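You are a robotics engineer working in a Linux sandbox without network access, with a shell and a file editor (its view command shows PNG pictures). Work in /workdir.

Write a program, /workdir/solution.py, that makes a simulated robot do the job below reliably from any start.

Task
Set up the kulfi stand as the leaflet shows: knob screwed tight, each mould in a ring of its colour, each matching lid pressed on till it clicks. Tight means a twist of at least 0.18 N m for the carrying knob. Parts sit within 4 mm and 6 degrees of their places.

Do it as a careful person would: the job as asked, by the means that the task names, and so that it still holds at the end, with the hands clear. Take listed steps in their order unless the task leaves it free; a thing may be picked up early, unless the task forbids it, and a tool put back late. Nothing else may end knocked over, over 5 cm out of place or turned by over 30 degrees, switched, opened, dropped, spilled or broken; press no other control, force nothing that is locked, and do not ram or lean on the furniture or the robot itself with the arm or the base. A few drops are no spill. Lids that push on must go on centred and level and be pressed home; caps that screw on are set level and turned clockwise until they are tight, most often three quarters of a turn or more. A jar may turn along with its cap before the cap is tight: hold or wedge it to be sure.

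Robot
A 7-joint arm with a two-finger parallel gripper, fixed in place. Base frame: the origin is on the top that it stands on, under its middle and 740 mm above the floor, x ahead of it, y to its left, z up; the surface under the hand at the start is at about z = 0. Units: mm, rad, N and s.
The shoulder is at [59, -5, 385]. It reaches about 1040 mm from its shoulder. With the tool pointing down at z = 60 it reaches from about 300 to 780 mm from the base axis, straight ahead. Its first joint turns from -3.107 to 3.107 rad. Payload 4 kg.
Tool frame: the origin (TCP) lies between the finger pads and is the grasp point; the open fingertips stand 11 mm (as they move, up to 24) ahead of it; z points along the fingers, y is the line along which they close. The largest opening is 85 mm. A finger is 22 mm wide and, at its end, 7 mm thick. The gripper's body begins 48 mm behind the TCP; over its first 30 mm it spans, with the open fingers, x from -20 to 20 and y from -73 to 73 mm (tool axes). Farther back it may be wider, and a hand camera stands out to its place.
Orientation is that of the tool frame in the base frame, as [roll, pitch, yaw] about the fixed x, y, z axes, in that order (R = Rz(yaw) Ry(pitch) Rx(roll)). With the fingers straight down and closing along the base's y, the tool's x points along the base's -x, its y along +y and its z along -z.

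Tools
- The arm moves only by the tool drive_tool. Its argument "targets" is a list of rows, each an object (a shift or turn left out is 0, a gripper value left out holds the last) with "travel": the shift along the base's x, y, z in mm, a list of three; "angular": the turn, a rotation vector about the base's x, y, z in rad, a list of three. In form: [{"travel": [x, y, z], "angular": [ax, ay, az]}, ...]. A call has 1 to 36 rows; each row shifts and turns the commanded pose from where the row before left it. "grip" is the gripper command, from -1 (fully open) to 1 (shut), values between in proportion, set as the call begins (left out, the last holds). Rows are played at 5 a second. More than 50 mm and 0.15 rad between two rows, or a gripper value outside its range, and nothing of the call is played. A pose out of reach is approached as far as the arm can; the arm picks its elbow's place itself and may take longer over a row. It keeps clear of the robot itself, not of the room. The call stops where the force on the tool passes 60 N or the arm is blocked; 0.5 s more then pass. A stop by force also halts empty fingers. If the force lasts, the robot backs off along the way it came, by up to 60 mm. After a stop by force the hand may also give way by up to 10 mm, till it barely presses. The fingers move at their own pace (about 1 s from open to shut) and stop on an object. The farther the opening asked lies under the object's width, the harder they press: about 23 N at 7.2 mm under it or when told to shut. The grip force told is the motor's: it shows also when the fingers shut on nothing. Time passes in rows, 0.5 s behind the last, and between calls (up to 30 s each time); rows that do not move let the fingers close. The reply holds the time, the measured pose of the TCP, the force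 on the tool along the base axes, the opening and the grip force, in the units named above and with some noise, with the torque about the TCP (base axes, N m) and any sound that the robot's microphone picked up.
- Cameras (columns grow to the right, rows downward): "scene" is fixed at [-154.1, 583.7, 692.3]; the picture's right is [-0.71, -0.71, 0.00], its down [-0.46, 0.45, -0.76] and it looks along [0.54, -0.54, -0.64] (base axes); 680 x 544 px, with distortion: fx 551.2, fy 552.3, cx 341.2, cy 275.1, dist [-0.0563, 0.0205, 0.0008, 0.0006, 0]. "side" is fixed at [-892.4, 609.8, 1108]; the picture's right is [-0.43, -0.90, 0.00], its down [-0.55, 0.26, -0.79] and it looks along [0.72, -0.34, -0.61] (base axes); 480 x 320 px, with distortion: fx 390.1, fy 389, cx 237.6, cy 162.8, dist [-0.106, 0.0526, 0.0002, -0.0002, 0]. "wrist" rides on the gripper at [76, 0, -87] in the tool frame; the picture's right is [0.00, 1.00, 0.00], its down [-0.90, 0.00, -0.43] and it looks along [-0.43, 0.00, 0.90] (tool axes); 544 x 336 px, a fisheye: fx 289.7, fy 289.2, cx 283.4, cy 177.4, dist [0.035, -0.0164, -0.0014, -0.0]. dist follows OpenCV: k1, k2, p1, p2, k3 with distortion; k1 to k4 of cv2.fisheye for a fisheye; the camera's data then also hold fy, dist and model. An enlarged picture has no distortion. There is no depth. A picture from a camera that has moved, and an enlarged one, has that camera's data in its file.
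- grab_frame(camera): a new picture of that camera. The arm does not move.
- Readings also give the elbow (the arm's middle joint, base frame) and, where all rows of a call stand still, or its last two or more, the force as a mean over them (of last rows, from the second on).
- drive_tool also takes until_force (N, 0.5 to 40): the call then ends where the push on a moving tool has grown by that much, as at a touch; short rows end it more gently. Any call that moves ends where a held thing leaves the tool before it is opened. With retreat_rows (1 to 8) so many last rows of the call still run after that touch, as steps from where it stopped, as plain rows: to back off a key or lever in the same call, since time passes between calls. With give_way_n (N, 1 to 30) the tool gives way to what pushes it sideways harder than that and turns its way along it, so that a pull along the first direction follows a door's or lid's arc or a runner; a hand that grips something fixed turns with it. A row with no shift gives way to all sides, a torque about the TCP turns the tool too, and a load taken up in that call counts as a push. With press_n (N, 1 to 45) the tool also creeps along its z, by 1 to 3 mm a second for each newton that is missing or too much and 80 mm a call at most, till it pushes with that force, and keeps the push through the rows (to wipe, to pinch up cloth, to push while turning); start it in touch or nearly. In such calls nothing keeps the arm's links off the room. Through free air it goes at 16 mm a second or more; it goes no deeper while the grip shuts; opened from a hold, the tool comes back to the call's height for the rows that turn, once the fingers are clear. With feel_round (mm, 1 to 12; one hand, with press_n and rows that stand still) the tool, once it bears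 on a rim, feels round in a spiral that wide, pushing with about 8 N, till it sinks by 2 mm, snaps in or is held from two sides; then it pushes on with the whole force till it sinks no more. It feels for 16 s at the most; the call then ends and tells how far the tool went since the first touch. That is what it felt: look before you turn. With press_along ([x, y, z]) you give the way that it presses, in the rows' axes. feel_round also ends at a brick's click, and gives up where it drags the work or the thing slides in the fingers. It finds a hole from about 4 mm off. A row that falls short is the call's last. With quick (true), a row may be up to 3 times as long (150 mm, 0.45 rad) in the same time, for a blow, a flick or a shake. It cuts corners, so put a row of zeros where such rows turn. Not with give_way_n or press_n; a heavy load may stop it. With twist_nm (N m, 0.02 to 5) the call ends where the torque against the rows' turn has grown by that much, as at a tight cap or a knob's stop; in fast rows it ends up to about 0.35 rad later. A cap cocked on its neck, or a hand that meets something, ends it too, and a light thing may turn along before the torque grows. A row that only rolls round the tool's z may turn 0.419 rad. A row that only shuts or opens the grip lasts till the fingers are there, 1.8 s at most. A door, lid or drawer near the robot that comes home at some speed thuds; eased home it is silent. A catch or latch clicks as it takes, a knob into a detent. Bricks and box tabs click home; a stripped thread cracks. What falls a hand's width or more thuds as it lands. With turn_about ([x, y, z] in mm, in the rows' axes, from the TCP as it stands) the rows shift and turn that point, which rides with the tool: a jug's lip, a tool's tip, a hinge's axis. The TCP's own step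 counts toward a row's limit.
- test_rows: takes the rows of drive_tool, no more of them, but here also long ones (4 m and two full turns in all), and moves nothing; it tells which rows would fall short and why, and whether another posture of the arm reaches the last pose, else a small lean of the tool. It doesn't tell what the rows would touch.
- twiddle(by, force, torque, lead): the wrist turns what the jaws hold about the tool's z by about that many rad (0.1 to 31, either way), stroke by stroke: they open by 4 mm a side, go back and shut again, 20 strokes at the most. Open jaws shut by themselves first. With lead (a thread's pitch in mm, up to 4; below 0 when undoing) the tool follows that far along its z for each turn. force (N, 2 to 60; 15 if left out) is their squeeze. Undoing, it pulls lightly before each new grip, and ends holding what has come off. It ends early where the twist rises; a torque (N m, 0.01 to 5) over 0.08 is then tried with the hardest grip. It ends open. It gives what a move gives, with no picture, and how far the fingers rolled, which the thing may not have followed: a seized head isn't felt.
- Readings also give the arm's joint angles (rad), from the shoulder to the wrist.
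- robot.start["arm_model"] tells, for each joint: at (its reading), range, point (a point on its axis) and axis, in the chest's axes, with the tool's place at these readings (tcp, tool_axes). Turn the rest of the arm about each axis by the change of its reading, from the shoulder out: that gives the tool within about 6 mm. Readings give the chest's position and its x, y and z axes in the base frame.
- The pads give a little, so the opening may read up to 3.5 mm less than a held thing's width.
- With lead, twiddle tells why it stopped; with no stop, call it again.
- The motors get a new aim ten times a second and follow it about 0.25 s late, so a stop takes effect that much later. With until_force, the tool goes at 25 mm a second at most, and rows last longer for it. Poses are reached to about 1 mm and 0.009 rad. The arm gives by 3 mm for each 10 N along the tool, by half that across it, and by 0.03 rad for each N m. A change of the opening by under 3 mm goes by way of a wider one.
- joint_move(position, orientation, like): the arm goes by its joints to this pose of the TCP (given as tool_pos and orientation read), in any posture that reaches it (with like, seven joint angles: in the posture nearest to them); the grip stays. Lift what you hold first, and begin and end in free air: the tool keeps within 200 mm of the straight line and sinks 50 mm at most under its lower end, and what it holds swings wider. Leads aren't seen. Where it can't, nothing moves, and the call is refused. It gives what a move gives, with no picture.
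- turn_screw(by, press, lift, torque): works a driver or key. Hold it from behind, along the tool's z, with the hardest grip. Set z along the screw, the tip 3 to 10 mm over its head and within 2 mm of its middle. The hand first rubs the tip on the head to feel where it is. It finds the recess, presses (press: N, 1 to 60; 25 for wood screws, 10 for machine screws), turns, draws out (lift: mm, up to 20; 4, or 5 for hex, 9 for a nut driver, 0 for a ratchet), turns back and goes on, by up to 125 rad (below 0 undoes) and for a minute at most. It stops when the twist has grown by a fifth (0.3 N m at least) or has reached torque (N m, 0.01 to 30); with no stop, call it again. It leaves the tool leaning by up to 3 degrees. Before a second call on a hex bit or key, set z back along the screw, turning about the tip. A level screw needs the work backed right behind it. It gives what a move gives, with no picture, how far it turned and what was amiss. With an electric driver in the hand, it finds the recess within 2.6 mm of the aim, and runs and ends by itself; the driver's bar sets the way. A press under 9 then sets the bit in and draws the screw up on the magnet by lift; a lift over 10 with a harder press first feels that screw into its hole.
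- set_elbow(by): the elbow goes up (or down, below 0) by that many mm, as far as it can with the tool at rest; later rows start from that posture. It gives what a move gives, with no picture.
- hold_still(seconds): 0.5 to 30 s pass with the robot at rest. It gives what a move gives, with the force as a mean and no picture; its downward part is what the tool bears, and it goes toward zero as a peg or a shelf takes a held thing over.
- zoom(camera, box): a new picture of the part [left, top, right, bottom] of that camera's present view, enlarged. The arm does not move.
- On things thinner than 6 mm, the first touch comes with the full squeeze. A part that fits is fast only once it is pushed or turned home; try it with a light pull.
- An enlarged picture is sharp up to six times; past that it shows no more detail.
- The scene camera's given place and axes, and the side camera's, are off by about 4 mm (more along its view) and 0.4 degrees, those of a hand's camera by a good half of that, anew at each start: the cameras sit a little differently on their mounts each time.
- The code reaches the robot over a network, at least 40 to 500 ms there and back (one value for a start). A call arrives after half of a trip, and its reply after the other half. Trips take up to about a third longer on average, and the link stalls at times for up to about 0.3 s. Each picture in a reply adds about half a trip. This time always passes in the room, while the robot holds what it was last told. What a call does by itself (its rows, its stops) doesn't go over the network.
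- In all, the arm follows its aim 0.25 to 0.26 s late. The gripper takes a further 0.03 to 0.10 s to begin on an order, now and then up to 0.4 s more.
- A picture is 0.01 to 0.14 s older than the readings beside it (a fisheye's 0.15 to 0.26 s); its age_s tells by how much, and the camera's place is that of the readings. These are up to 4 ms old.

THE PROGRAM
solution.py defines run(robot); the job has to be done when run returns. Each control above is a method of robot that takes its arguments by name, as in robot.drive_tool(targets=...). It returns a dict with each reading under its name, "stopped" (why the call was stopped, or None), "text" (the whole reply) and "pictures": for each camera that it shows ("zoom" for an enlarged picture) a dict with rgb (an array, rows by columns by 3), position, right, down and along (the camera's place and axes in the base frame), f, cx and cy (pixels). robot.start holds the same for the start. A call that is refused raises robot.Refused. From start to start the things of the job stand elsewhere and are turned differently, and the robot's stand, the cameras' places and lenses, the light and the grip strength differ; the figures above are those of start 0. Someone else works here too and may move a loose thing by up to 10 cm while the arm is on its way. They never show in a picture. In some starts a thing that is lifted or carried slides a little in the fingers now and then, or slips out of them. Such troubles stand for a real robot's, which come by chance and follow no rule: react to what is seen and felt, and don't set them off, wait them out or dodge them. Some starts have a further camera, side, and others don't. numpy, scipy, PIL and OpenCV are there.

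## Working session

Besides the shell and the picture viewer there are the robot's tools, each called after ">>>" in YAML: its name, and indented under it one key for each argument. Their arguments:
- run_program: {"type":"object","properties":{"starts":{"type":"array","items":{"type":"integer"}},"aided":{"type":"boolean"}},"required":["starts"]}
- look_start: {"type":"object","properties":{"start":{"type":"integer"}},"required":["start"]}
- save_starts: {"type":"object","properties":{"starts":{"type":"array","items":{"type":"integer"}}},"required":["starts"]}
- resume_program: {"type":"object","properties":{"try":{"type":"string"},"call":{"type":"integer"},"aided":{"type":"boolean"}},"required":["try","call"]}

Start 0 reads:
time: 0.0
tool_pos: [508.8, 133.0, 302.3]
orientation: [3.142, 0.0, -3.141]
force: [0.7, 0.0, -0.3]
wrist_torque: [0.0, 0.0, -0.01]
opening: 85.1
finger_force: 0.0
joint angles: [-0.232, 0.62, -0.846, 1.569, 0.49, 1.176, 2.428]
elbow: [291.6, -63.3, 731.4]
chest position: [0.2, 0.0, 384.7]
chest axes: [[1.0, 0.0004, 0.0], [-0.0004, 1.0, 0.0], [0.0, 0.0, 1.0]]
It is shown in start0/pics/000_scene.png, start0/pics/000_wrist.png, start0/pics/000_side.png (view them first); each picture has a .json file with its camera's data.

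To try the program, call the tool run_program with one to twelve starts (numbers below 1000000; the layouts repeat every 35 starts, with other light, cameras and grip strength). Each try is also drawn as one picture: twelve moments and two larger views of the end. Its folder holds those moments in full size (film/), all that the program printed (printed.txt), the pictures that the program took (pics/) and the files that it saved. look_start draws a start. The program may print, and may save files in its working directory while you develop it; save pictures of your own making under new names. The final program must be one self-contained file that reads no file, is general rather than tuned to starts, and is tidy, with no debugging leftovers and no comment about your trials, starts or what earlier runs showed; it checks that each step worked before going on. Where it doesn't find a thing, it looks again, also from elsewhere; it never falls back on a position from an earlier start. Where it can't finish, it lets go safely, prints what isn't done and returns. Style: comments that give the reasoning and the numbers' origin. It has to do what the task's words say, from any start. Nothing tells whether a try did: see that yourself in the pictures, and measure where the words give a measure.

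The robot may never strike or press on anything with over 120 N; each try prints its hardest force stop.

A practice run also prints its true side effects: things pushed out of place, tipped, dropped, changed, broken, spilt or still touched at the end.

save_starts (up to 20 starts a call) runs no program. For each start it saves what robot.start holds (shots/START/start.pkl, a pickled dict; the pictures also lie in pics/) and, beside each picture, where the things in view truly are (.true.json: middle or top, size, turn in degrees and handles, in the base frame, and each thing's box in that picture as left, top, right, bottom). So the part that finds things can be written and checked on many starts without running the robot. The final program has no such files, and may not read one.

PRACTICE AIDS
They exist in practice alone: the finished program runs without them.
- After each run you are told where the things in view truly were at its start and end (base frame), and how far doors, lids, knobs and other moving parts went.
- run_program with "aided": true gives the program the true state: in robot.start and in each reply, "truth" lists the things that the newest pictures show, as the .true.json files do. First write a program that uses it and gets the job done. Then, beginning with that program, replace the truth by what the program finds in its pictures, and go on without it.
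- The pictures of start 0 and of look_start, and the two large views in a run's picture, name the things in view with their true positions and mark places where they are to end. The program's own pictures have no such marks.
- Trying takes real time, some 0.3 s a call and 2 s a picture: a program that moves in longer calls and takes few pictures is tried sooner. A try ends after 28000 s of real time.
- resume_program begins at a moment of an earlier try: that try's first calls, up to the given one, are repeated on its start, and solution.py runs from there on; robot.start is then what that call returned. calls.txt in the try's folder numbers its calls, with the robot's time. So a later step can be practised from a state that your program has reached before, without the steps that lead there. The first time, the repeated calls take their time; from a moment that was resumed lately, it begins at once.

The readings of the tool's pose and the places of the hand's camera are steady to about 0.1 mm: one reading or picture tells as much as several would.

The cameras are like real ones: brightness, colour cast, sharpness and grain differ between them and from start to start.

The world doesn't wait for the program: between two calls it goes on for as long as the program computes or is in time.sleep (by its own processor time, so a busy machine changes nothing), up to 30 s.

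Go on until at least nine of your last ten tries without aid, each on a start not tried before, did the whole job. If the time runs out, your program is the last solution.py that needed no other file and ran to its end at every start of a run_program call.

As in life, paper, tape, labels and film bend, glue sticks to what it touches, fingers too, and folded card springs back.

```bash
cd /workdir; ls -laR . | head -50; for f in start0/pics/*.json; do echo $f; cat $f; echo; done; nproc; free -g; python3 -V; pip list 2>/dev/null | head -50
```

```text
.:
total 16
drwxr-xr-x  4 agent agent 4096 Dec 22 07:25 .
drwxr-xr-x 22 root  root  4096 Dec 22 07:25 ..
drwxr-xr-x  2 agent agent 4096 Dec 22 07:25 pics
drwxr-xr-x  3 agent agent 4096 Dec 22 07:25 start0

./pics:
total 8
drwxr-xr-x 2 agent agent 4096 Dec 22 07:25 .
drwxr-xr-x 4 agent agent 4096 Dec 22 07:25 ..

./start0:
total 12
drwxr-xr-x 3 agent agent 4096 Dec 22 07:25 .
drwxr-xr-x 4 agent agent 4096 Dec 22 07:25 ..
drwxr-xr-x 2 agent agent 4096 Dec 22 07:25 pics

./start0/pics:
total 948
drwxr-xr-x 2 agent agent   4096 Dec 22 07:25 .
drwxr-xr-x 3 agent agent   4096 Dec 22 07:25 ..
-rw-r--r-- 1 agent agent    274 Jan  1  1970 000_scene.json
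-rw-r--r-- 1 agent agent 477066 Jan  1  1970 000_scene.png
-rw-r--r-- 1 agent agent    274 Jan  1  1970 000_side.json
-rw-r--r-- 1 agent agent 209676 Jan  1  1970 000_side.png
-rw-r--r-- 1 agent agent    264 Jan  1  1970 000_wrist.json
-rw-r--r-- 1 agent agent 257421 Jan  1  1970 000_wrist.png
start0/pics/000_scene.json
{"position": [-154.1, 583.7, 692.3], "right": [-0.7054, -0.7088, 0.0], "down": [-0.4568, 0.4546, -0.7647], "along": [0.542, -0.5394, -0.6444], "f": 551.2, "cx": 341.2, "cy": 275.1, "fy": 552.3, "dist": [-0.0563, 0.0205, 0.0008, 0.0006, 0], "model": "radial", "age_s": 0.051}
start0/pics/000_side.json
{"position": [-892.4, 609.8, 1108.0], "right": [-0.427, -0.9043, 0.0], "down": [-0.5531, 0.2611, -0.7912], "along": [0.7154, -0.3378, -0.6116], "f": 390.1, "cx": 237.6, "cy": 162.8, "fy": 389.0, "dist": [-0.106, 0.0526, 0.0002, -0.0002, 0], "model": "radial", "age_s": 0.02}
start0/pics/000_wrist.json
{"position": [432.4, 133.1, 389.4], "right": [-0.0015, 1.0, 0.0015], "down": [0.903, 0.0006, 0.4296], "along": [0.4296, 0.0021, -0.903], "f": 289.7, "cx": 283.4, "cy": 177.4, "fy": 289.2, "dist": [0.035, -0.0164, -0.0014, -0.0], "model": "fisheye", "age_s": 0.236}
2
               total        used        free      shared  buff/cache   available
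Mem:               3           0           3           0           0           3
Swap:              0           0           0
Python 3.13.15
```

View /workdir/start0/pics/000_scene.png

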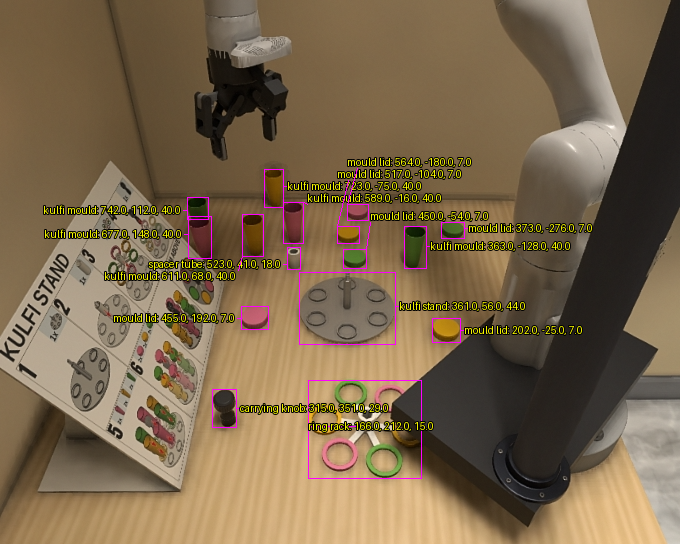

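View /workdir/start0/pics/000_wrist.png

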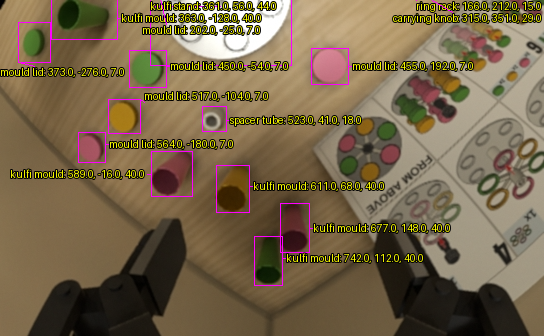

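View /workdir/start0/pics/000_side.png

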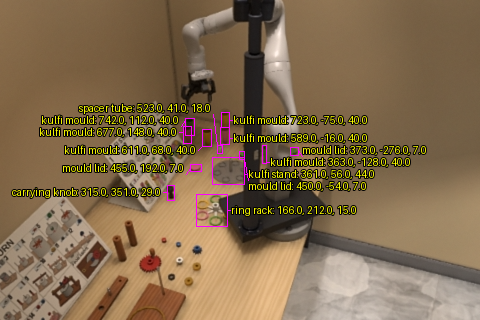

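>>> save_starts:
  starts: [0,1,2,3,4,5,6,7,8,9,10,11,12,13,14,15,16,17,18,19]

```text
shots/0: start.pkl, pics/000_scene.true.json, pics/000_wrist.true.json, pics/000_side.true.json
shots/1: start.pkl, pics/000_scene.true.json, pics/000_wrist.true.json, pics/000_side.true.json
shots/2: start.pkl, pics/000_scene.true.json, pics/000_wrist.true.json, pics/000_side.true.json
shots/3: start.pkl, pics/000_scene.true.json, pics/000_wrist.true.json, pics/000_side.true.json
shots/4: start.pkl, pics/000_scene.true.json, pics/000_wrist.true.json, pics/000_side.true.json
shots/5: start.pkl, pics/000_scene.true.json, pics/000_wrist.true.json, pics/000_side.true.json
shots/6: start.pkl, pics/000_scene.true.json, pics/000_wrist.true.json, pics/000_side.true.json
shots/7: start.pkl, pics/000_scene.true.json, pics/000_wrist.true.json, pics/000_side.true.json
shots/8: start.pkl, pics/000_scene.true.json, pics/000_wrist.true.json, pics/000_side.true.json
shots/9: start.pkl, pics/000_scene.true.json, pics/000_wrist.true.json, pics/000_side.true.json
shots/10: start.pkl, pics/000_scene.true.json, pics/000_wrist.true.json, pics/000_side.true.json
shots/11: start.pkl, pics/000_scene.true.json, pics/000_wrist.true.json, pics/000_side.true.json
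shots/12: start.pkl, pics/000_scene.true.json, pics/000_wrist.true.json, pics/000_side.true.json
shots/13: start.pkl, pics/000_scene.true.json, pics/000_wrist.true.json, pics/000_side.true.json
shots/14: start.pkl, pics/000_scene.true.json, pics/000_wrist.true.json, pics/000_side.true.json
shots/15: start.pkl, pics/000_scene.true.json, pics/000_wrist.true.json, pics/000_side.true.json
shots/16: start.pkl, pics/000_scene.true.json, pics/000_wrist.true.json, pics/000_side.true.json
shots/17: start.pkl, pics/000_scene.true.json, pics/000_wrist.true.json, pics/000_side.true.json
shots/18: start.pkl, pics/000_scene.true.json, pics/000_wrist.true.json, pics/000_side.true.json
shots/19: start.pkl, pics/000_scene.true.json, pics/000_wrist.true.json, pics/000_side.true.json
```

```bash
cd /workdir; ls -la shots/0 shots/0/pics; cat shots/0/pics/000_scene.true.json; echo; python3 -c "
import pickle
d=pickle.load(open('shots/0/start.pkl','rb'))
for k,v in d.items():
    if k=='pictures':
        for c,p in v.items():
            print(c,{kk:(vv if kk!='rgb' else vv.shape) for kk,vv in p.items()})
    else: print(k,v)
"
```

```text
shots/0:
total 2088
drwxr-xr-x  3 agent agent    4096 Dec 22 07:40 .
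drwxr-xr-x 22 agent agent    4096 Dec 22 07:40 ..
drwxr-xr-x  2 agent agent    4096 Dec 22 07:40 pics
-rw-r--r--  1 agent agent 2122283 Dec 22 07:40 start.pkl

shots/0/pics:
total 944
drwxr-xr-x 2 agent agent   4096 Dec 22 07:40 .
drwxr-xr-x 3 agent agent   4096 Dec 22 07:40 ..
-rw-r--r-- 1 agent agent    274 Jan  1  1970 000_scene.json
-rw-r--r-- 1 agent agent 480173 Jan  1  1970 000_scene.png
-rw-r--r-- 1 agent agent   2669 Jan  1  1970 000_scene.true.json
-rw-r--r-- 1 agent agent    274 Jan  1  1970 000_side.json
-rw-r--r-- 1 agent agent 201906 Jan  1  1970 000_side.png
-rw-r--r-- 1 agent agent   2582 Jan  1  1970 000_side.true.json
-rw-r--r-- 1 agent agent    264 Jan  1  1970 000_wrist.json
-rw-r--r-- 1 agent agent 241895 Jan  1  1970 000_wrist.png
-rw-r--r-- 1 agent agent   2628 Jan  1  1970 000_wrist.true.json
{"time_s": 0.0, "things": [{"name": "kulfi stand", "centre": [361.0, 56.0, 44.0], "size": [169.0, 170.0, 87.0], "yaw": -45.0, "tilt": 0, "foot_top_z": [0.0, 87.0], "box": [299, 272, 395, 344]}, {"name": "spacer tube", "centre": [523.0, 41.0, 18.0], "size": [24.0, 24.0, 36.0], "yaw": 34.0, "tilt": 0, "foot_top_z": [0.0, 36.0], "box": [287, 247, 300, 269]}, {"name": "ring rack", "centre": [166.0, 212.0, 15.0], "size": [174.0, 157.0, 30.0], "yaw": -24.0, "tilt": 0, "foot_top_z": [0.0, 30.0], "box": [308, 380, 421, 478]}, {"name": "kulfi mould", "centre": [363.0, -128.0, 40.0], "size": [40.0, 40.0, 80.0], "yaw": 169.0, "tilt": 0, "foot_top_z": [0.0, 80.0], "box": [404, 226, 426, 268]}, {"name": "kulfi mould", "centre": [611.0, 68.0, 40.0], "size": [40.0, 40.0, 80.0], "yaw": -64.0, "tilt": 0, "foot_top_z": [0.0, 80.0], "box": [242, 214, 263, 256]}, {"name": "kulfi mould", "centre": [677.0, 148.0, 40.0], "size": [40.0, 40.0, 80.0], "yaw": -36.0, "tilt": 0, "foot_top_z":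 [0.0, 80.0], "box": [188, 216, 211, 258]}, {"name": "kulfi mould", "centre": [742.0, 112.0, 40.0], "size": [40.0, 40.0, 80.0], "yaw": -164.0, "tilt": 0, "foot_top_z": [0.0, 80.0], "box": [187, 197, 208, 219]}, {"name": "kulfi mould", "centre": [723.0, -75.0, 40.0], "size": [40.0, 40.0, 80.0], "yaw": 180.0, "tilt": 0, "foot_top_z": [0.0, 80.0], "box": [264, 169, 283, 207]}, {"name": "kulfi mould", "centre": [589.0, -16.0, 40.0], "size": [40.0, 40.0, 80.0], "yaw": -132.0, "tilt": 0, "foot_top_z": [0.0, 80.0], "box": [283, 202, 303, 243]}, {"name": "carrying knob", "centre": [315.0, 351.0, 29.0], "size": [30.0, 30.0, 57.0], "yaw": 73.0, "tilt": 0, "foot_top_z": [0.0, 57.0], "box": [212, 389, 236, 427]}, {"name": "mould lid", "centre": [450.0, -54.0, 7.0], "size": [46.0, 46.0, 13.0], "yaw": -62.0, "tilt": 0, "foot_top_z": [0.0, 13.0], "box": [343, 249, 366, 268]}, {"name": "mould lid", "centre": [517.0, -104.0, 7.0], "size": [46.0, 46.0, 13.0], "yaw": 72.0, "tilt": 0, "foot_top_z": [0.0, 13.0], "box": [337, 226, 359, 243]}, {"name": "mould lid", "centre": [564.0, -180.0, 7.0], "size": [46.0, 46.0, 13.0], "yaw": 92.0, "tilt": 0, "foot_top_z": [0.0, 13.0], "box": [347, 204, 368, 220]}, {"name": "mould lid", "centre": [373.0, -276.0, 7.0], "size": [46.0, 46.0, 13.0], "yaw": -172.0, "tilt": 0, "foot_top_z": [0.0, 13.0], "box": [441, 222, 464, 238]}, {"name": "mould lid", "centre": [202.0, -25.0, 7.0], "size": [46.0, 46.0, 13.0], "yaw": 175.0, "tilt": 0, "foot_top_z": [0.0, 13.0], "box": [432, 318, 460, 342]}, {"name": "mould lid", "centre": [455.0, 192.0, 7.0], "size": [46.0, 46.0, 13.0], "yaw": -15.0, "tilt": 0, "foot_top_z": [0.0, 13.0], "box": [241, 306, 268, 329]}]}
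stopped None
text time: 0.0
tool_pos: [508.8, 133.0, 302.3]
orientation: [3.142, 0.0, -3.141]
force: [0.7, 0.0, -0.3]
wrist_torque: [0.0, 0.0, -0.01]
opening: 85.1
finger_force: 0.0
joint angles: [-0.232, 0.62, -0.846, 1.569, 0.49, 1.176, 2.428]
elbow: [291.6, -63.3, 731.4]
chest position: [0.2, 0.0, 384.7]
chest axes: [[1.0, 0.0004, 0.0], [-0.0004, 1.0, 0.0], [0.0, 0.0, 1.0]]
time 0.0
tool_pos [508.8, 133.0, 302.3]
orientation [3.142, 0.0, -3.141]
force [0.7, 0.0, -0.3]
wrist_torque [0.0, 0.0, -0.01]
opening 85.1
finger_force 0.0
joint angles [-0.232, 0.62, -0.846, 1.569, 0.49, 1.176, 2.428]
elbow [291.6, -63.3, 731.4]
chest position [0.2, 0.0, 384.7]
chest axes [[1.0, 0.0004, 0.0], [-0.0004, 1.0, 0.0], [0.0, 0.0, 1.0]]
scene {'position': array([-154.1,  583.7,  692.3]), 'right': array([-0.7054, -0.7088,  0.    ]), 'down': array([-0.4568,  0.4546, -0.7647]), 'along': array([ 0.542 , -0.5394, -0.6444]), 'f': 551.2, 'cx': 341.2, 'cy': 275.1, 'fy': 552.3, 'dist': array([-0.0563,  0.0205,  0.0008,  0.0006,  0.    ]), 'model': 'radial', 'age_s': 0.051, 'rgb': (544, 680, 3)}
wrist {'position': array([432.4, 133.1, 389.4]), 'right': array([-0.0015,  1.    ,  0.0015]), 'down': array([9.030e-01, 6.000e-04, 4.296e-01]), 'along': array([ 0.4296,  0.0021, -0.903 ]), 'f': 289.7, 'cx': 283.4, 'cy': 177.4, 'fy': 289.2, 'dist': array([ 0.035 , -0.0164, -0.0014, -0.    ]), 'model': 'fisheye', 'age_s': 0.236, 'rgb': (336, 544, 3)}
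side {'position': array([-892.4,  609.8, 1108. ]), 'right': array([-0.427 , -0.9043,  0.    ]), 'down': array([-0.5531,  0.2611, -0.7912]), 'along': array([ 0.7154, -0.3378, -0.6116]), 'f': 390.1, 'cx': 237.6, 'cy': 162.8, 'fy': 389.0, 'dist': array([-0.106 ,  0.0526,  0.0002, -0.0002,  0.    ]), 'model': 'radial', 'age_s': 0.02, 'rgb': (320, 480, 3)}
arm_model {'at': [-0.23195, 0.62029, -0.84614, 1.5694, 0.49096, 1.17653, 2.4281], 'range': [[-3.05433, 3.05433], [-2.19911, 2.19911], [-3.05433, 3.05433], [0.03491, 2.53073], [-3.05433, 3.05433], [-2.04204, 2.04204], [-3.05433, 3.05433]], 'point': [[60.0, 0.0, -128.3], [58.8, -5.2, 0.0], [176.3, -39.6, 171.2], [292.5, -62.7, 345.2], [435.2, 68.3, 267.9], [509.0, 132.5, 227.2], [508.9, 132.6, 59.7]], 'axis': [[0.0, 0.0, 1.0], [0.2299, 0.9732, 0.0], [-0.5657, 0.1336, -0.8137], [-0.4405, 0.7852, 0.4352], [-0.6978, -0.6045, 0.3842], [-0.6548, 0.7558, -0.0001], [0.0, 0.0001, 1.0]], 'slides': [False, False, False, False, False, False, False], 'tcp': [508.9, 132.6, -82.3], 'tool_axes': [[-1.0, -0.0004, 0.0], [-0.0004, 1.0, -0.0001], [0.0, -0.0001, -1.0]]}
```

>>> save_starts:
  starts: [20,21,22,23,24,25,26,27,28,29,30,31,32,33,34]

```text
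shots/20: start.pkl, pics/000_scene.true.json, pics/000_wrist.true.json, pics/000_side.true.json
shots/21: start.pkl, pics/000_scene.true.json, pics/000_wrist.true.json, pics/000_side.true.json
shots/22: start.pkl, pics/000_scene.true.json, pics/000_wrist.true.json, pics/000_side.true.json
shots/23: start.pkl, pics/000_scene.true.json, pics/000_wrist.true.json, pics/000_side.true.json
shots/24: start.pkl, pics/000_scene.true.json, pics/000_wrist.true.json, pics/000_side.true.json
shots/25: start.pkl, pics/000_scene.true.json, pics/000_wrist.true.json, pics/000_side.true.json
shots/26: start.pkl, pics/000_scene.true.json, pics/000_wrist.true.json, pics/000_side.true.json
shots/27: start.pkl, pics/000_scene.true.json, pics/000_wrist.true.json, pics/000_side.true.json
shots/28: start.pkl, pics/000_scene.true.json, pics/000_wrist.true.json, pics/000_side.true.json
shots/29: start.pkl, pics/000_scene.true.json, pics/000_wrist.true.json, pics/000_side.true.json
shots/30: start.pkl, pics/000_scene.true.json, pics/000_wrist.true.json, pics/000_side.true.json
shots/31: start.pkl, pics/000_scene.true.json, pics/000_wrist.true.json, pics/000_side.true.json
shots/32: start.pkl, pics/000_scene.true.json, pics/000_wrist.true.json, pics/000_side.true.json
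shots/33: start.pkl, pics/000_scene.true.json, pics/000_wrist.true.json, pics/000_side.true.json
shots/34: start.pkl, pics/000_scene.true.json, pics/000_wrist.true.json, pics/000_side.true.json
```

```bash
cd /workdir; mkdir -p tmp; cat > tmp/mont.py <<'EOF'
import pickle, numpy as np, cv2, sys
from PIL import Image
def mont(starts, cam, out, cols=3, scale=1.0):
    ims=[]
    for s in starts:
        d=pickle.load(open(f'shots/{s}/start.pkl','rb'))
        im=d['pictures'][cam]['rgb'].copy()
        im=cv2.resize(im,None,fx=scale,fy=scale,interpolation=cv2.INTER_AREA)
        cv2.putText(im,str(s),(5,25),0,0.9,(255,0,0),2)
        ims.append(im)
    h=max(i.shape[0] for i in ims); w=max(i.shape[1] for i in ims)
    rows=(len(ims)+cols-1)//cols
    M=np.zeros((rows*h,cols*w,3),np.uint8)
    for k,i in enumerate(ims):
        M[k//cols*h:k//cols*h+i.shape[0],k%cols*w:k%cols*w+i.shape[1]]=i
    Image.fromarray(M).save(out)
if __name__=='__main__':
    mont(range(0,6),'scene','tmp/m0.png')
    mont(range(6,12),'scene','tmp/m1.png')
EOF
python3 tmp/mont.py; python3 -c "
import pickle,json
for s in range(35):
    d=pickle.load(open(f'shots/{s}/start.pkl','rb'))
    p=d['pictures']
    print(s,d['tool_pos'],d['orientation'],{c:(p[c]['rgb'].shape[:2],p[c]['f']) for c in p},p['scene']['position'],p['scene']['along'],d['chest position'])
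"
```

```text
0 [508.8, 133.0, 302.3] [3.142, 0.0, -3.141] {'scene': ((544, 680), 551.2), 'wrist': ((336, 544), 289.7), 'side': ((320, 480), 390.1)} [-154.1  583.7  692.3] [ 0.542  -0.5394 -0.6444] [0.2, 0.0, 384.7]
1 [531.3, -114.3, 342.9] [3.142, 0.0, 3.141] {'scene': ((544, 680), 684.1), 'wrist': ((336, 544), 289.7), 'side': ((320, 480), 390.1)} [ 128.2  618.  1204.9] [ 0.2722 -0.4504 -0.8504] [0.2, 0.1, 384.8]
2 [459.6, 18.1, 359.8] [-3.141, 0.002, -3.142] {'scene': ((544, 680), 684.1), 'wrist': ((336, 544), 289.7), 'side': ((320, 480), 390.1)} [-411.6  934.4 1225.7] [ 0.5046 -0.5624 -0.6551] [0.0, -0.0, 384.6]
3 [441.2, -317.1, 351.7] [-3.141, 0.0, 3.141] {'scene': ((544, 680), 497.5), 'wrist': ((336, 544), 289.7), 'side': ((320, 480), 390.1)} [274.8 462.5 909.1] [ 0.1338 -0.5164 -0.8458] [0.1, 0.1, 384.8]
4 [366.5, -401.1, 272.4] [3.141, 0.0, -3.142] {'scene': ((544, 680), 554.1), 'wrist': ((336, 544), 289.7), 'side': ((320, 480), 390.1)} [171.6 354.9 847.2] [ 0.2919 -0.564  -0.7725] [-0.1, -0.0, 384.9]
5 [498.8, 229.0, 322.7] [-3.141, 0.0, -3.141] {'scene': ((544, 680), 656.1), 'wrist': ((336, 544), 289.7), 'side': ((320, 480), 390.1)} [-194.6  447.   616.3] [ 0.703  -0.4525 -0.5486] [0.1, 0.0, 385.0]
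6 [289.3, -341.2, 372.3] [3.141, 0.0, -3.142] {'scene': ((544, 680), 324.4), 'wrist': ((336, 544), 289.7), 'side': ((320, 480), 390.1)} [  50.7 -649.3  571.6] [ 0.5724  0.5513 -0.607 ] [-0.0, 0.1, 384.9]
7 [249.5, -446.2, 276.0] [-3.142, 0.0, -3.141] {'scene': ((544, 680), 655.8), 'wrist': ((336, 544), 289.7), 'side': ((320, 480), 390.1)} [ 31.3 266.  954.8] [ 0.3826 -0.3352 -0.861 ] [-0.0, 0.1, 384.8]
8 [478.9, -171.1, 338.7] [3.142, 0.0, 3.141] {'scene': ((544, 680), 365.5), 'wrist': ((336, 544), 289.7), 'side': ((320, 480), 390.1)} [ 220.5 -499.2  572.5] [ 0.393   0.6197 -0.6794] [-0.1, -0.1, 384.8]
9 [520.5, 252.0, 269.9] [-3.142, 0.0, -3.142] {'scene': ((544, 680), 684.1), 'wrist': ((336, 544), 289.7), 'side': ((320, 480), 390.1)} [-247.1  594.3  964.6] [ 0.5622 -0.4851 -0.6698] [0.2, 0.2, 384.9]
10 [533.6, 10.0, 269.1] [-3.141, 0.002, 3.14] {'scene': ((544, 680), 630.3), 'wrist': ((336, 544), 289.7), 'side': ((320, 480), 390.1)} [-513.8  500.2  636.4] [ 0.8035 -0.2226 -0.5522] [0.0, -0.0, 384.8]
11 [435.5, -324.6, 371.3] [-3.14, 0.0, -3.14] {'scene': ((544, 680), 684.1), 'wrist': ((336, 544), 289.7), 'side': ((320, 480), 384.8)} [ 126.3  582.4 1240.5] [ 0.2481 -0.4875 -0.8372] [0.1, 0.1, 384.9]
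12 [530.0, -119.9, 358.5] [3.141, 0.0, 3.141] {'scene': ((544, 680), 640.4), 'wrist': ((336, 544), 289.7), 'side': ((320, 480), 365.2)} [-274.8  413.7  681.7] [ 0.7773 -0.188  -0.6004] [-0.1, -0.0, 384.7]
13 [515.7, 199.7, 334.3] [-3.141, 0.0, -3.142] {'scene': ((544, 680), 684.1), 'wrist': ((336, 544), 289.7), 'side': ((320, 480), 304.6)} [-51.3 589.3 746.7] [ 0.4713 -0.6262 -0.6211] [0.0, -0.2, 384.9]
14 [558.7, -227.6, 267.9] [-3.141, 0.0, 3.141] {'scene': ((544, 680), 335.9), 'wrist': ((336, 544), 289.7), 'side': ((320, 480), 390.1)} [ 220.7 -499.3  572.5] [ 0.5129  0.523  -0.6807] [-0.1, -0.2, 384.8]
15 [539.8, 192.7, 281.4] [-3.141, 0.0, -3.141] {'scene': ((544, 680), 684.1), 'wrist': ((336, 544), 289.7), 'side': ((320, 480), 390.1)} [-682.   403.9  960.9] [ 0.7892 -0.0528 -0.6119] [0.1, 0.0, 384.6]
16 [439.1, -32.5, 369.4] [3.142, 0.002, 3.142] {'scene': ((544, 680), 317.7), 'wrist': ((336, 544), 289.7), 'side': ((320, 480), 390.1)} [ 220.3 -499.1  572.5] [ 0.2524  0.7014 -0.6666] [0.0, -0.2, 384.7]
17 [466.0, 207.4, 305.3] [-3.141, 0.0, -3.142] {'scene': ((544, 680), 547.9), 'wrist': ((336, 544), 289.7), 'side': ((320, 480), 357.8)} [-17.5 328.2 847.7] [ 0.5682 -0.3379 -0.7503] [0.2, -0.0, 384.8]
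18 [571.3, 255.2, 276.0] [-3.142, 0.002, -3.142] {'scene': ((544, 680), 642.3), 'wrist': ((336, 544), 289.7), 'side': ((320, 480), 390.1)} [-166.6  569.8  699.2] [ 0.5403 -0.5723 -0.6169] [0.1, 0.1, 384.8]
19 [492.2, -230.4, 359.6] [3.141, 0.001, -3.141] {'scene': ((544, 680), 309.4), 'wrist': ((336, 544), 289.7), 'side': ((320, 480), 390.1)} [  50.5 -649.2  732.5] [ 0.4087  0.6251 -0.665 ] [0.0, -0.0, 384.8]
20 [369.8, -398.3, 265.8] [3.142, 0.0, -3.141] {'scene': ((544, 680), 684.1), 'wrist': ((336, 544), 289.7), 'side': ((320, 480), 390.1)} [-136.9  585.4 1030. ] [ 0.4793 -0.515  -0.7107] [0.1, 0.0, 384.9]
21 [507.3, 23.8, 345.8] [3.142, 0.002, 3.142] {'scene': ((544, 680), 574.0), 'wrist': ((336, 544), 289.7), 'side': ((320, 480), 390.1)} [ 26.1 517.3 820.8] [ 0.4316 -0.577  -0.6934] [-0.1, -0.1, 384.8]
22 [402.7, -365.0, 329.5] [-3.142, 0.0, -3.141] {'scene': ((544, 680), 634.6), 'wrist': ((336, 544), 289.7), 'side': ((320, 480), 390.1)} [-94.9 471.9 737.4] [ 0.5754 -0.5182 -0.6327] [-0.1, -0.1, 384.7]
23 [474.5, -123.0, 317.8] [-3.141, 0.0, 3.141] {'scene': ((544, 680), 293.7), 'wrist': ((336, 544), 289.7), 'side': ((320, 480), 380.4)} [  50.7 -499.8  732.3] [ 0.5627  0.1762 -0.8077] [-0.1, -0.1, 384.7]
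24 [388.3, -379.9, 306.2] [-3.142, 0.0, 3.141] {'scene': ((544, 680), 684.1), 'wrist': ((336, 544), 289.7), 'side': ((320, 480), 390.1)} [-188.2  357.2  746.7] [ 0.6791 -0.3445 -0.6482] [0.0, -0.1, 385.0]
25 [447.6, 123.2, 349.4] [3.142, 0.0, -3.141] {'scene': ((544, 680), 684.1), 'wrist': ((336, 544), 289.7), 'side': ((320, 480), 316.5)} [-379.   642.9  858.9] [ 0.5912 -0.5726 -0.568 ] [0.1, 0.1, 384.7]
26 [455.6, -279.8, 271.7] [3.142, 0.0, 3.141] {'scene': ((544, 680), 529.5), 'wrist': ((336, 544), 289.7), 'side': ((320, 480), 390.1)} [ 94.5 352.6 891.4] [ 0.4021 -0.4467 -0.7992] [0.1, 0.0, 384.7]
27 [290.2, -356.9, 368.4] [-3.142, 0.0, -3.142] {'scene': ((544, 680), 539.6), 'wrist': ((336, 544), 289.7), 'side': ((320, 480), 390.1)} [ -1.6 352.1 752.6] [ 0.4552 -0.5228 -0.7207] [-0.2, 0.1, 384.9]
28 [331.7, -289.8, 306.9] [-3.142, 0.0, -3.141] {'scene': ((544, 680), 684.1), 'wrist': ((336, 544), 289.7), 'side': ((320, 480), 361.0)} [-418.2  824.  1361.4] [ 0.4778 -0.502  -0.7209] [-0.1, 0.1, 384.8]
29 [404.3, -221.2, 295.5] [3.142, 0.0, 3.142] {'scene': ((544, 680), 608.7), 'wrist': ((336, 544), 289.7), 'side': ((320, 480), 294.5)} [ 70.3 585.  691.8] [ 0.3699 -0.6763 -0.637 ] [0.0, -0.1, 384.9]
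30 [542.6, 36.5, 324.1] [-3.141, 0.002, -3.14] {'scene': ((544, 680), 564.0), 'wrist': ((336, 544), 289.7), 'side': ((320, 480), 339.6)} [-109.8  339.   665.8] [ 0.6263 -0.4307 -0.6498] [0.0, 0.0, 384.9]
31 [408.3, -259.9, 336.9] [3.141, 0.0, 3.142] {'scene': ((544, 680), 684.1), 'wrist': ((336, 544), 289.7), 'side': ((320, 480), 390.1)} [  13.2  534.7 1214.7] [ 0.3741 -0.4616 -0.8044] [0.1, -0.1, 384.7]
32 [408.8, 368.5, 323.3] [-3.142, 0.0, 3.141] {'scene': ((544, 680), 684.1), 'wrist': ((336, 544), 289.7), 'side': ((320, 480), 280.2)} [-202.1  864.2  858.3] [ 0.4327 -0.6743 -0.5984] [-0.2, -0.0, 384.8]
33 [455.3, -296.4, 357.9] [3.14, 0.002, -3.14] {'scene': ((544, 680), 546.3), 'wrist': ((336, 544), 289.7), 'side': ((320, 480), 390.1)} [141.4 382.  937. ] [ 0.2853 -0.4875 -0.8252] [-0.2, 0.1, 384.8]
34 [3.0, -529.9, 269.9] [-3.141, 0.0, -3.142] {'scene': ((544, 680), 554.8), 'wrist': ((336, 544), 289.7), 'side': ((320, 480), 330.3)} [622.2 363.8 718.5] [-0.3413 -0.6532 -0.6759] [0.2, 0.1, 385.0]
```

View /workdir/tmp/m0.png

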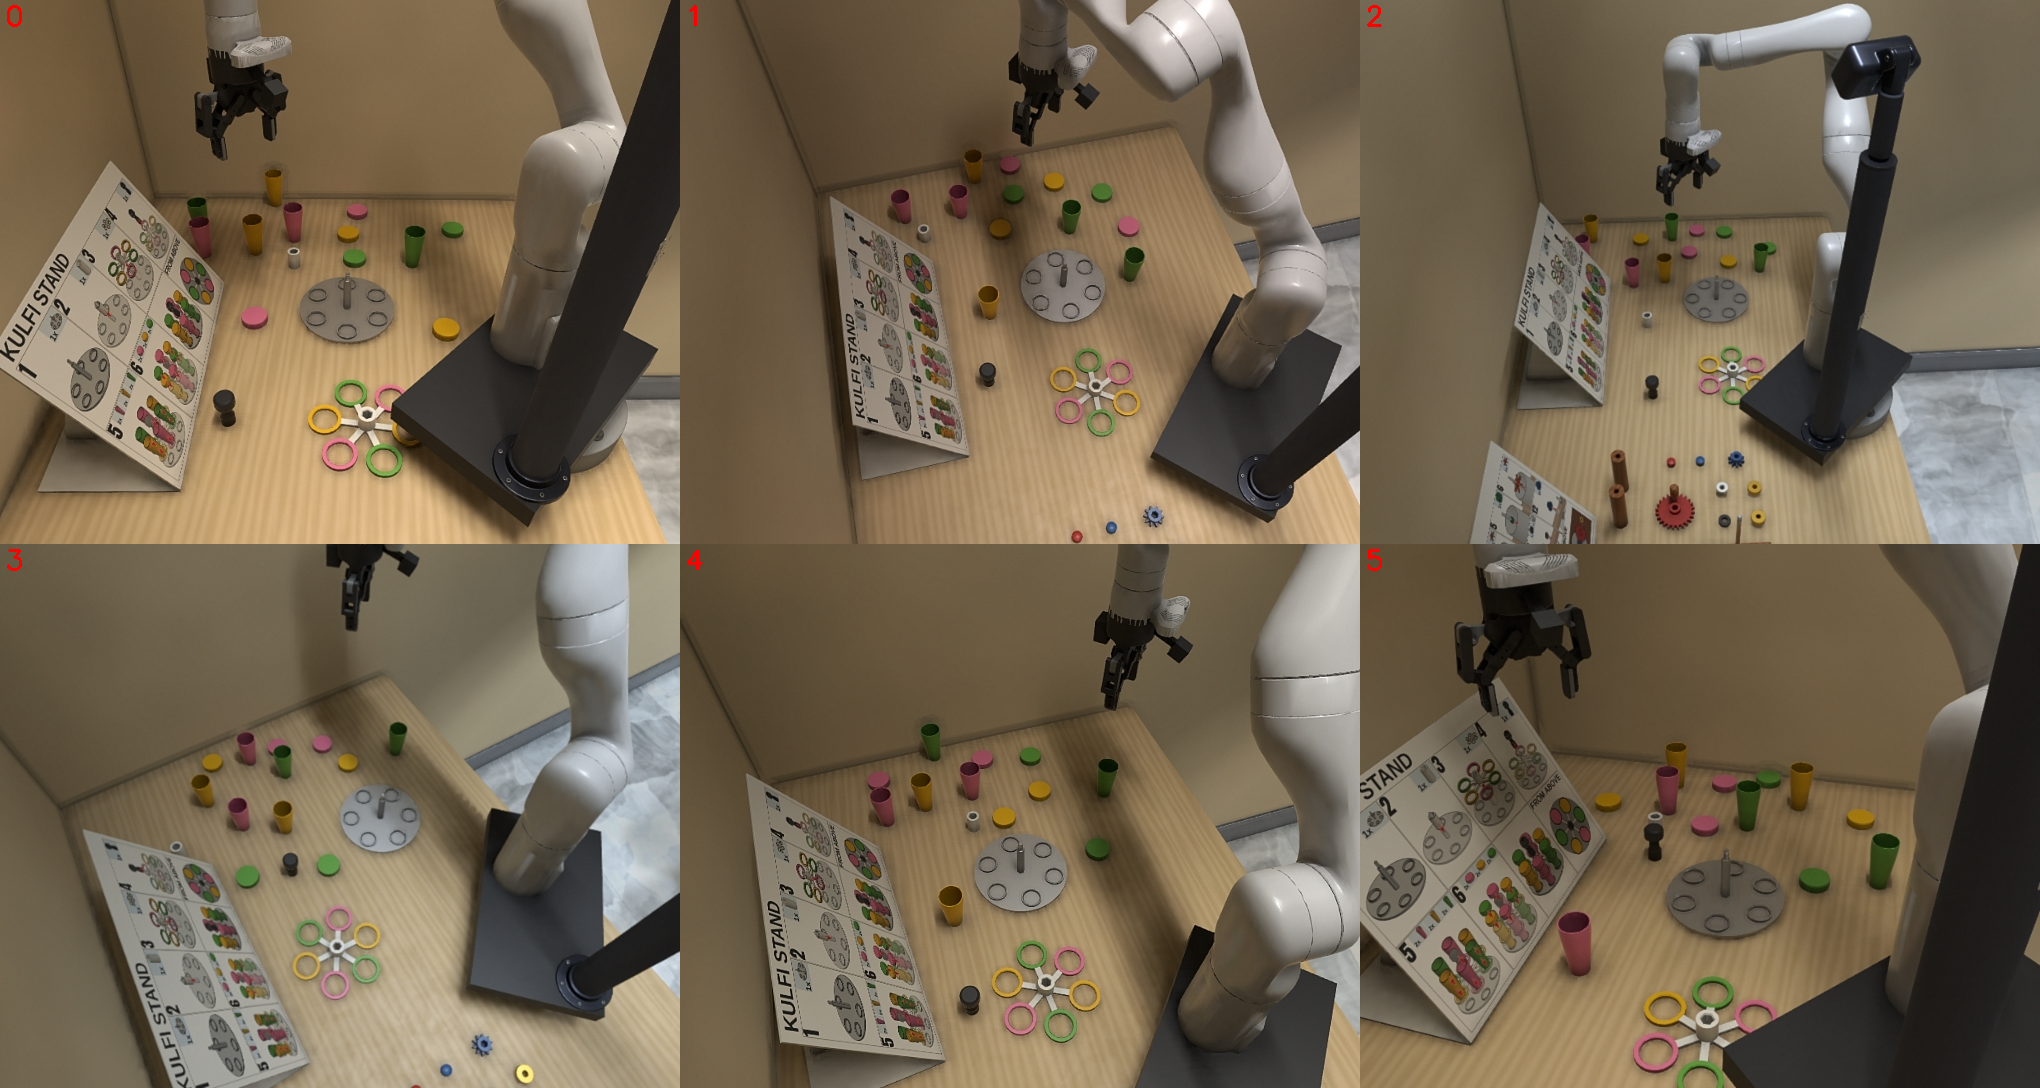

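```bash
cd /workdir; python3 - <<'EOF'
import sys; sys.path.insert(0,'tmp')
from mont import mont
mont(range(6,18),'scene','tmp/m1.png',cols=4,scale=0.75)
mont(range(18,35),'scene','tmp/m2.png',cols=5,scale=0.6)
import json,glob,numpy as np
for s in range(35):
    th={}
    for c in ['scene','wrist','side']:
        for t in json.load(open(f'shots/{s}/pics/000_{c}.true.json'))['things']:
            th[(t['name'],tuple(t['centre']))]=t
    from collections import Counter
    cnt=Counter(k[0] for k in th)
    def g(n): return [ (t['centre'][:2],t['yaw']) for k,t in th.items() if k[0]==n]
    rs=[np.hypot(*t['centre'][:2]) for t in th.values()]
    print(s,len(th),'stand',g('kulfi stand'),'rack',g('ring rack'),'r',int(min(rs)),int(max(rs)), set(cnt)-{'kulfi stand','ring rack','spacer tube','kulfi mould','mould lid','carrying knob'}, set((k[0][-4:],tuple(t['size']),t['tilt']) for k,t in th.items() if k[0] not in('kulfi stand','ring rack')) if s<3 else '')
EOF
```

```text
0 16 stand [([361.0, 56.0], -45.0)] rack [([166.0, 212.0], -24.0)] r 203 750 set() {('ould', (40.0, 40.0, 80.0), 0), ('tube', (24.0, 24.0, 36.0), 0), (' lid', (46.0, 46.0, 13.0), 0), ('knob', (30.0, 30.0, 57.0), 0)}
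1 16 stand [([425.0, -35.0], -46.0)] rack [([263.0, 133.0], -51.0)] r 294 800 set() {('ould', (40.0, 40.0, 80.0), 0), ('tube', (24.0, 24.0, 36.0), 0), (' lid', (46.0, 46.0, 13.0), 0), ('knob', (30.0, 30.0, 57.0), 0)}
2 16 stand [([420.0, -58.0], -138.0)] rack [([226.0, 110.0], -48.0)] r 251 849 set() {('ould', (40.0, 40.0, 80.0), 0), ('tube', (24.0, 24.0, 36.0), 0), (' lid', (46.0, 46.0, 13.0), 0), ('knob', (30.0, 30.0, 57.0), 0)}
3 16 stand [([332.0, -115.0], 139.0)] rack [([347.0, 187.0], -18.0)] r 351 752 set() 
4 16 stand [([432.0, -156.0], -45.0)] rack [([294.0, 25.0], -43.0)] r 295 829 set() 
5 16 stand [([396.0, 21.0], -45.0)] rack [([207.0, 176.0], -40.0)] r 271 718 set() 
6 16 stand [([391.0, -97.0], 138.0)] rack [([280.0, 111.0], -10.0)] r 301 763 set() 
7 16 stand [([432.0, -85.0], -45.0)] rack [([313.0, 96.0], -40.0)] r 327 827 set() 
8 16 stand [([396.0, -50.0], -45.0)] rack [([234.0, 119.0], -37.0)] r 262 811 set() 
9 16 stand [([446.0, -62.0], -46.0)] rack [([255.0, 106.0], -29.0)] r 276 809 set() 
10 16 stand [([217.0, 184.0], -1.0)] rack [([-9.0, 262.0], 0.0)] r 262 731 set() 
11 16 stand [([443.0, -78.0], -47.0)] rack [([286.0, 105.0], -40.0)] r 304 871 set() 
12 16 stand [([465.0, 295.0], 0.0)] rack [([239.0, 261.0], 32.0)] r 353 889 set() 
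13 16 stand [([345.0, -69.0], -35.0)] rack [([248.0, 175.0], 16.0)] r 208 811 set() 
14 16 stand [([465.0, -23.0], -39.0)] rack [([335.0, 177.0], 75.0)] r 378 824 set() 
15 16 stand [([363.0, 302.0], 2.0)] rack [([120.0, 287.0], 9.0)] r 311 873 set() 
16 16 stand [([475.0, -37.0], -44.0)] rack [([276.0, 106.0], -16.0)] r 295 842 set() 
17 16 stand [([490.0, -62.0], -47.0)] rack [([253.0, 84.0], -5.0)] r 266 864 set() 
18 16 stand [([396.0, 21.0], -45.0)] rack [([248.0, 190.0], -39.0)] r 278 819 set() 
19 16 stand [([470.0, -64.0], -45.0)] rack [([316.0, 121.0], -17.0)] r 338 830 set() 
20 16 stand [([492.0, -86.0], -135.0)] rack [([376.0, 139.0], -7.0)] r 400 870 set() 
21 16 stand [([514.0, -73.0], -56.0)] rack [([318.0, 115.0], 168.0)] r 338 914 set() 
22 16 stand [([502.0, -85.0], -45.0)] rack [([368.0, 121.0], 74.0)] r 387 926 set() 
23 16 stand [([296.0, -244.0], -55.0)] rack [([298.0, 87.0], -13.0)] r 310 767 set() 
24 16 stand [([453.0, -59.0], -44.0)] rack [([268.0, 78.0], -17.0)] r 279 861 set() 
25 16 stand [([432.0, -85.0], -45.0)] rack [([308.0, 142.0], -41.0)] r 334 814 set() 
26 16 stand [([500.0, -90.0], -50.0)] rack [([408.0, 158.0], -21.0)] r 414 907 set() 
27 16 stand [([441.0, -160.0], -43.0)] rack [([315.0, 78.0], -24.0)] r 324 817 set() 
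28 16 stand [([404.0, -47.0], -45.0)] rack [([303.0, 157.0], -22.0)] r 235 828 set() 
29 16 stand [([375.0, -71.0], -45.0)] rack [([209.0, 116.0], -29.0)] r 239 712 set() 
30 16 stand [([503.0, -82.0], -44.0)] rack [([314.0, 81.0], -18.0)] r 324 860 set() 
31 16 stand [([467.0, -50.0], -45.0)] rack [([235.0, 68.0], -42.0)] r 244 905 set() 
32 16 stand [([311.0, -92.0], -35.0)] rack [([228.0, 229.0], 53.0)] r 323 778 set() 
33 16 stand [([432.0, -85.0], -45.0)] rack [([262.0, 106.0], -25.0)] r 282 781 set() 
34 16 stand [([293.0, -263.0], -91.0)] rack [([295.0, -3.0], -56.0)] r 246 726 set() 
```

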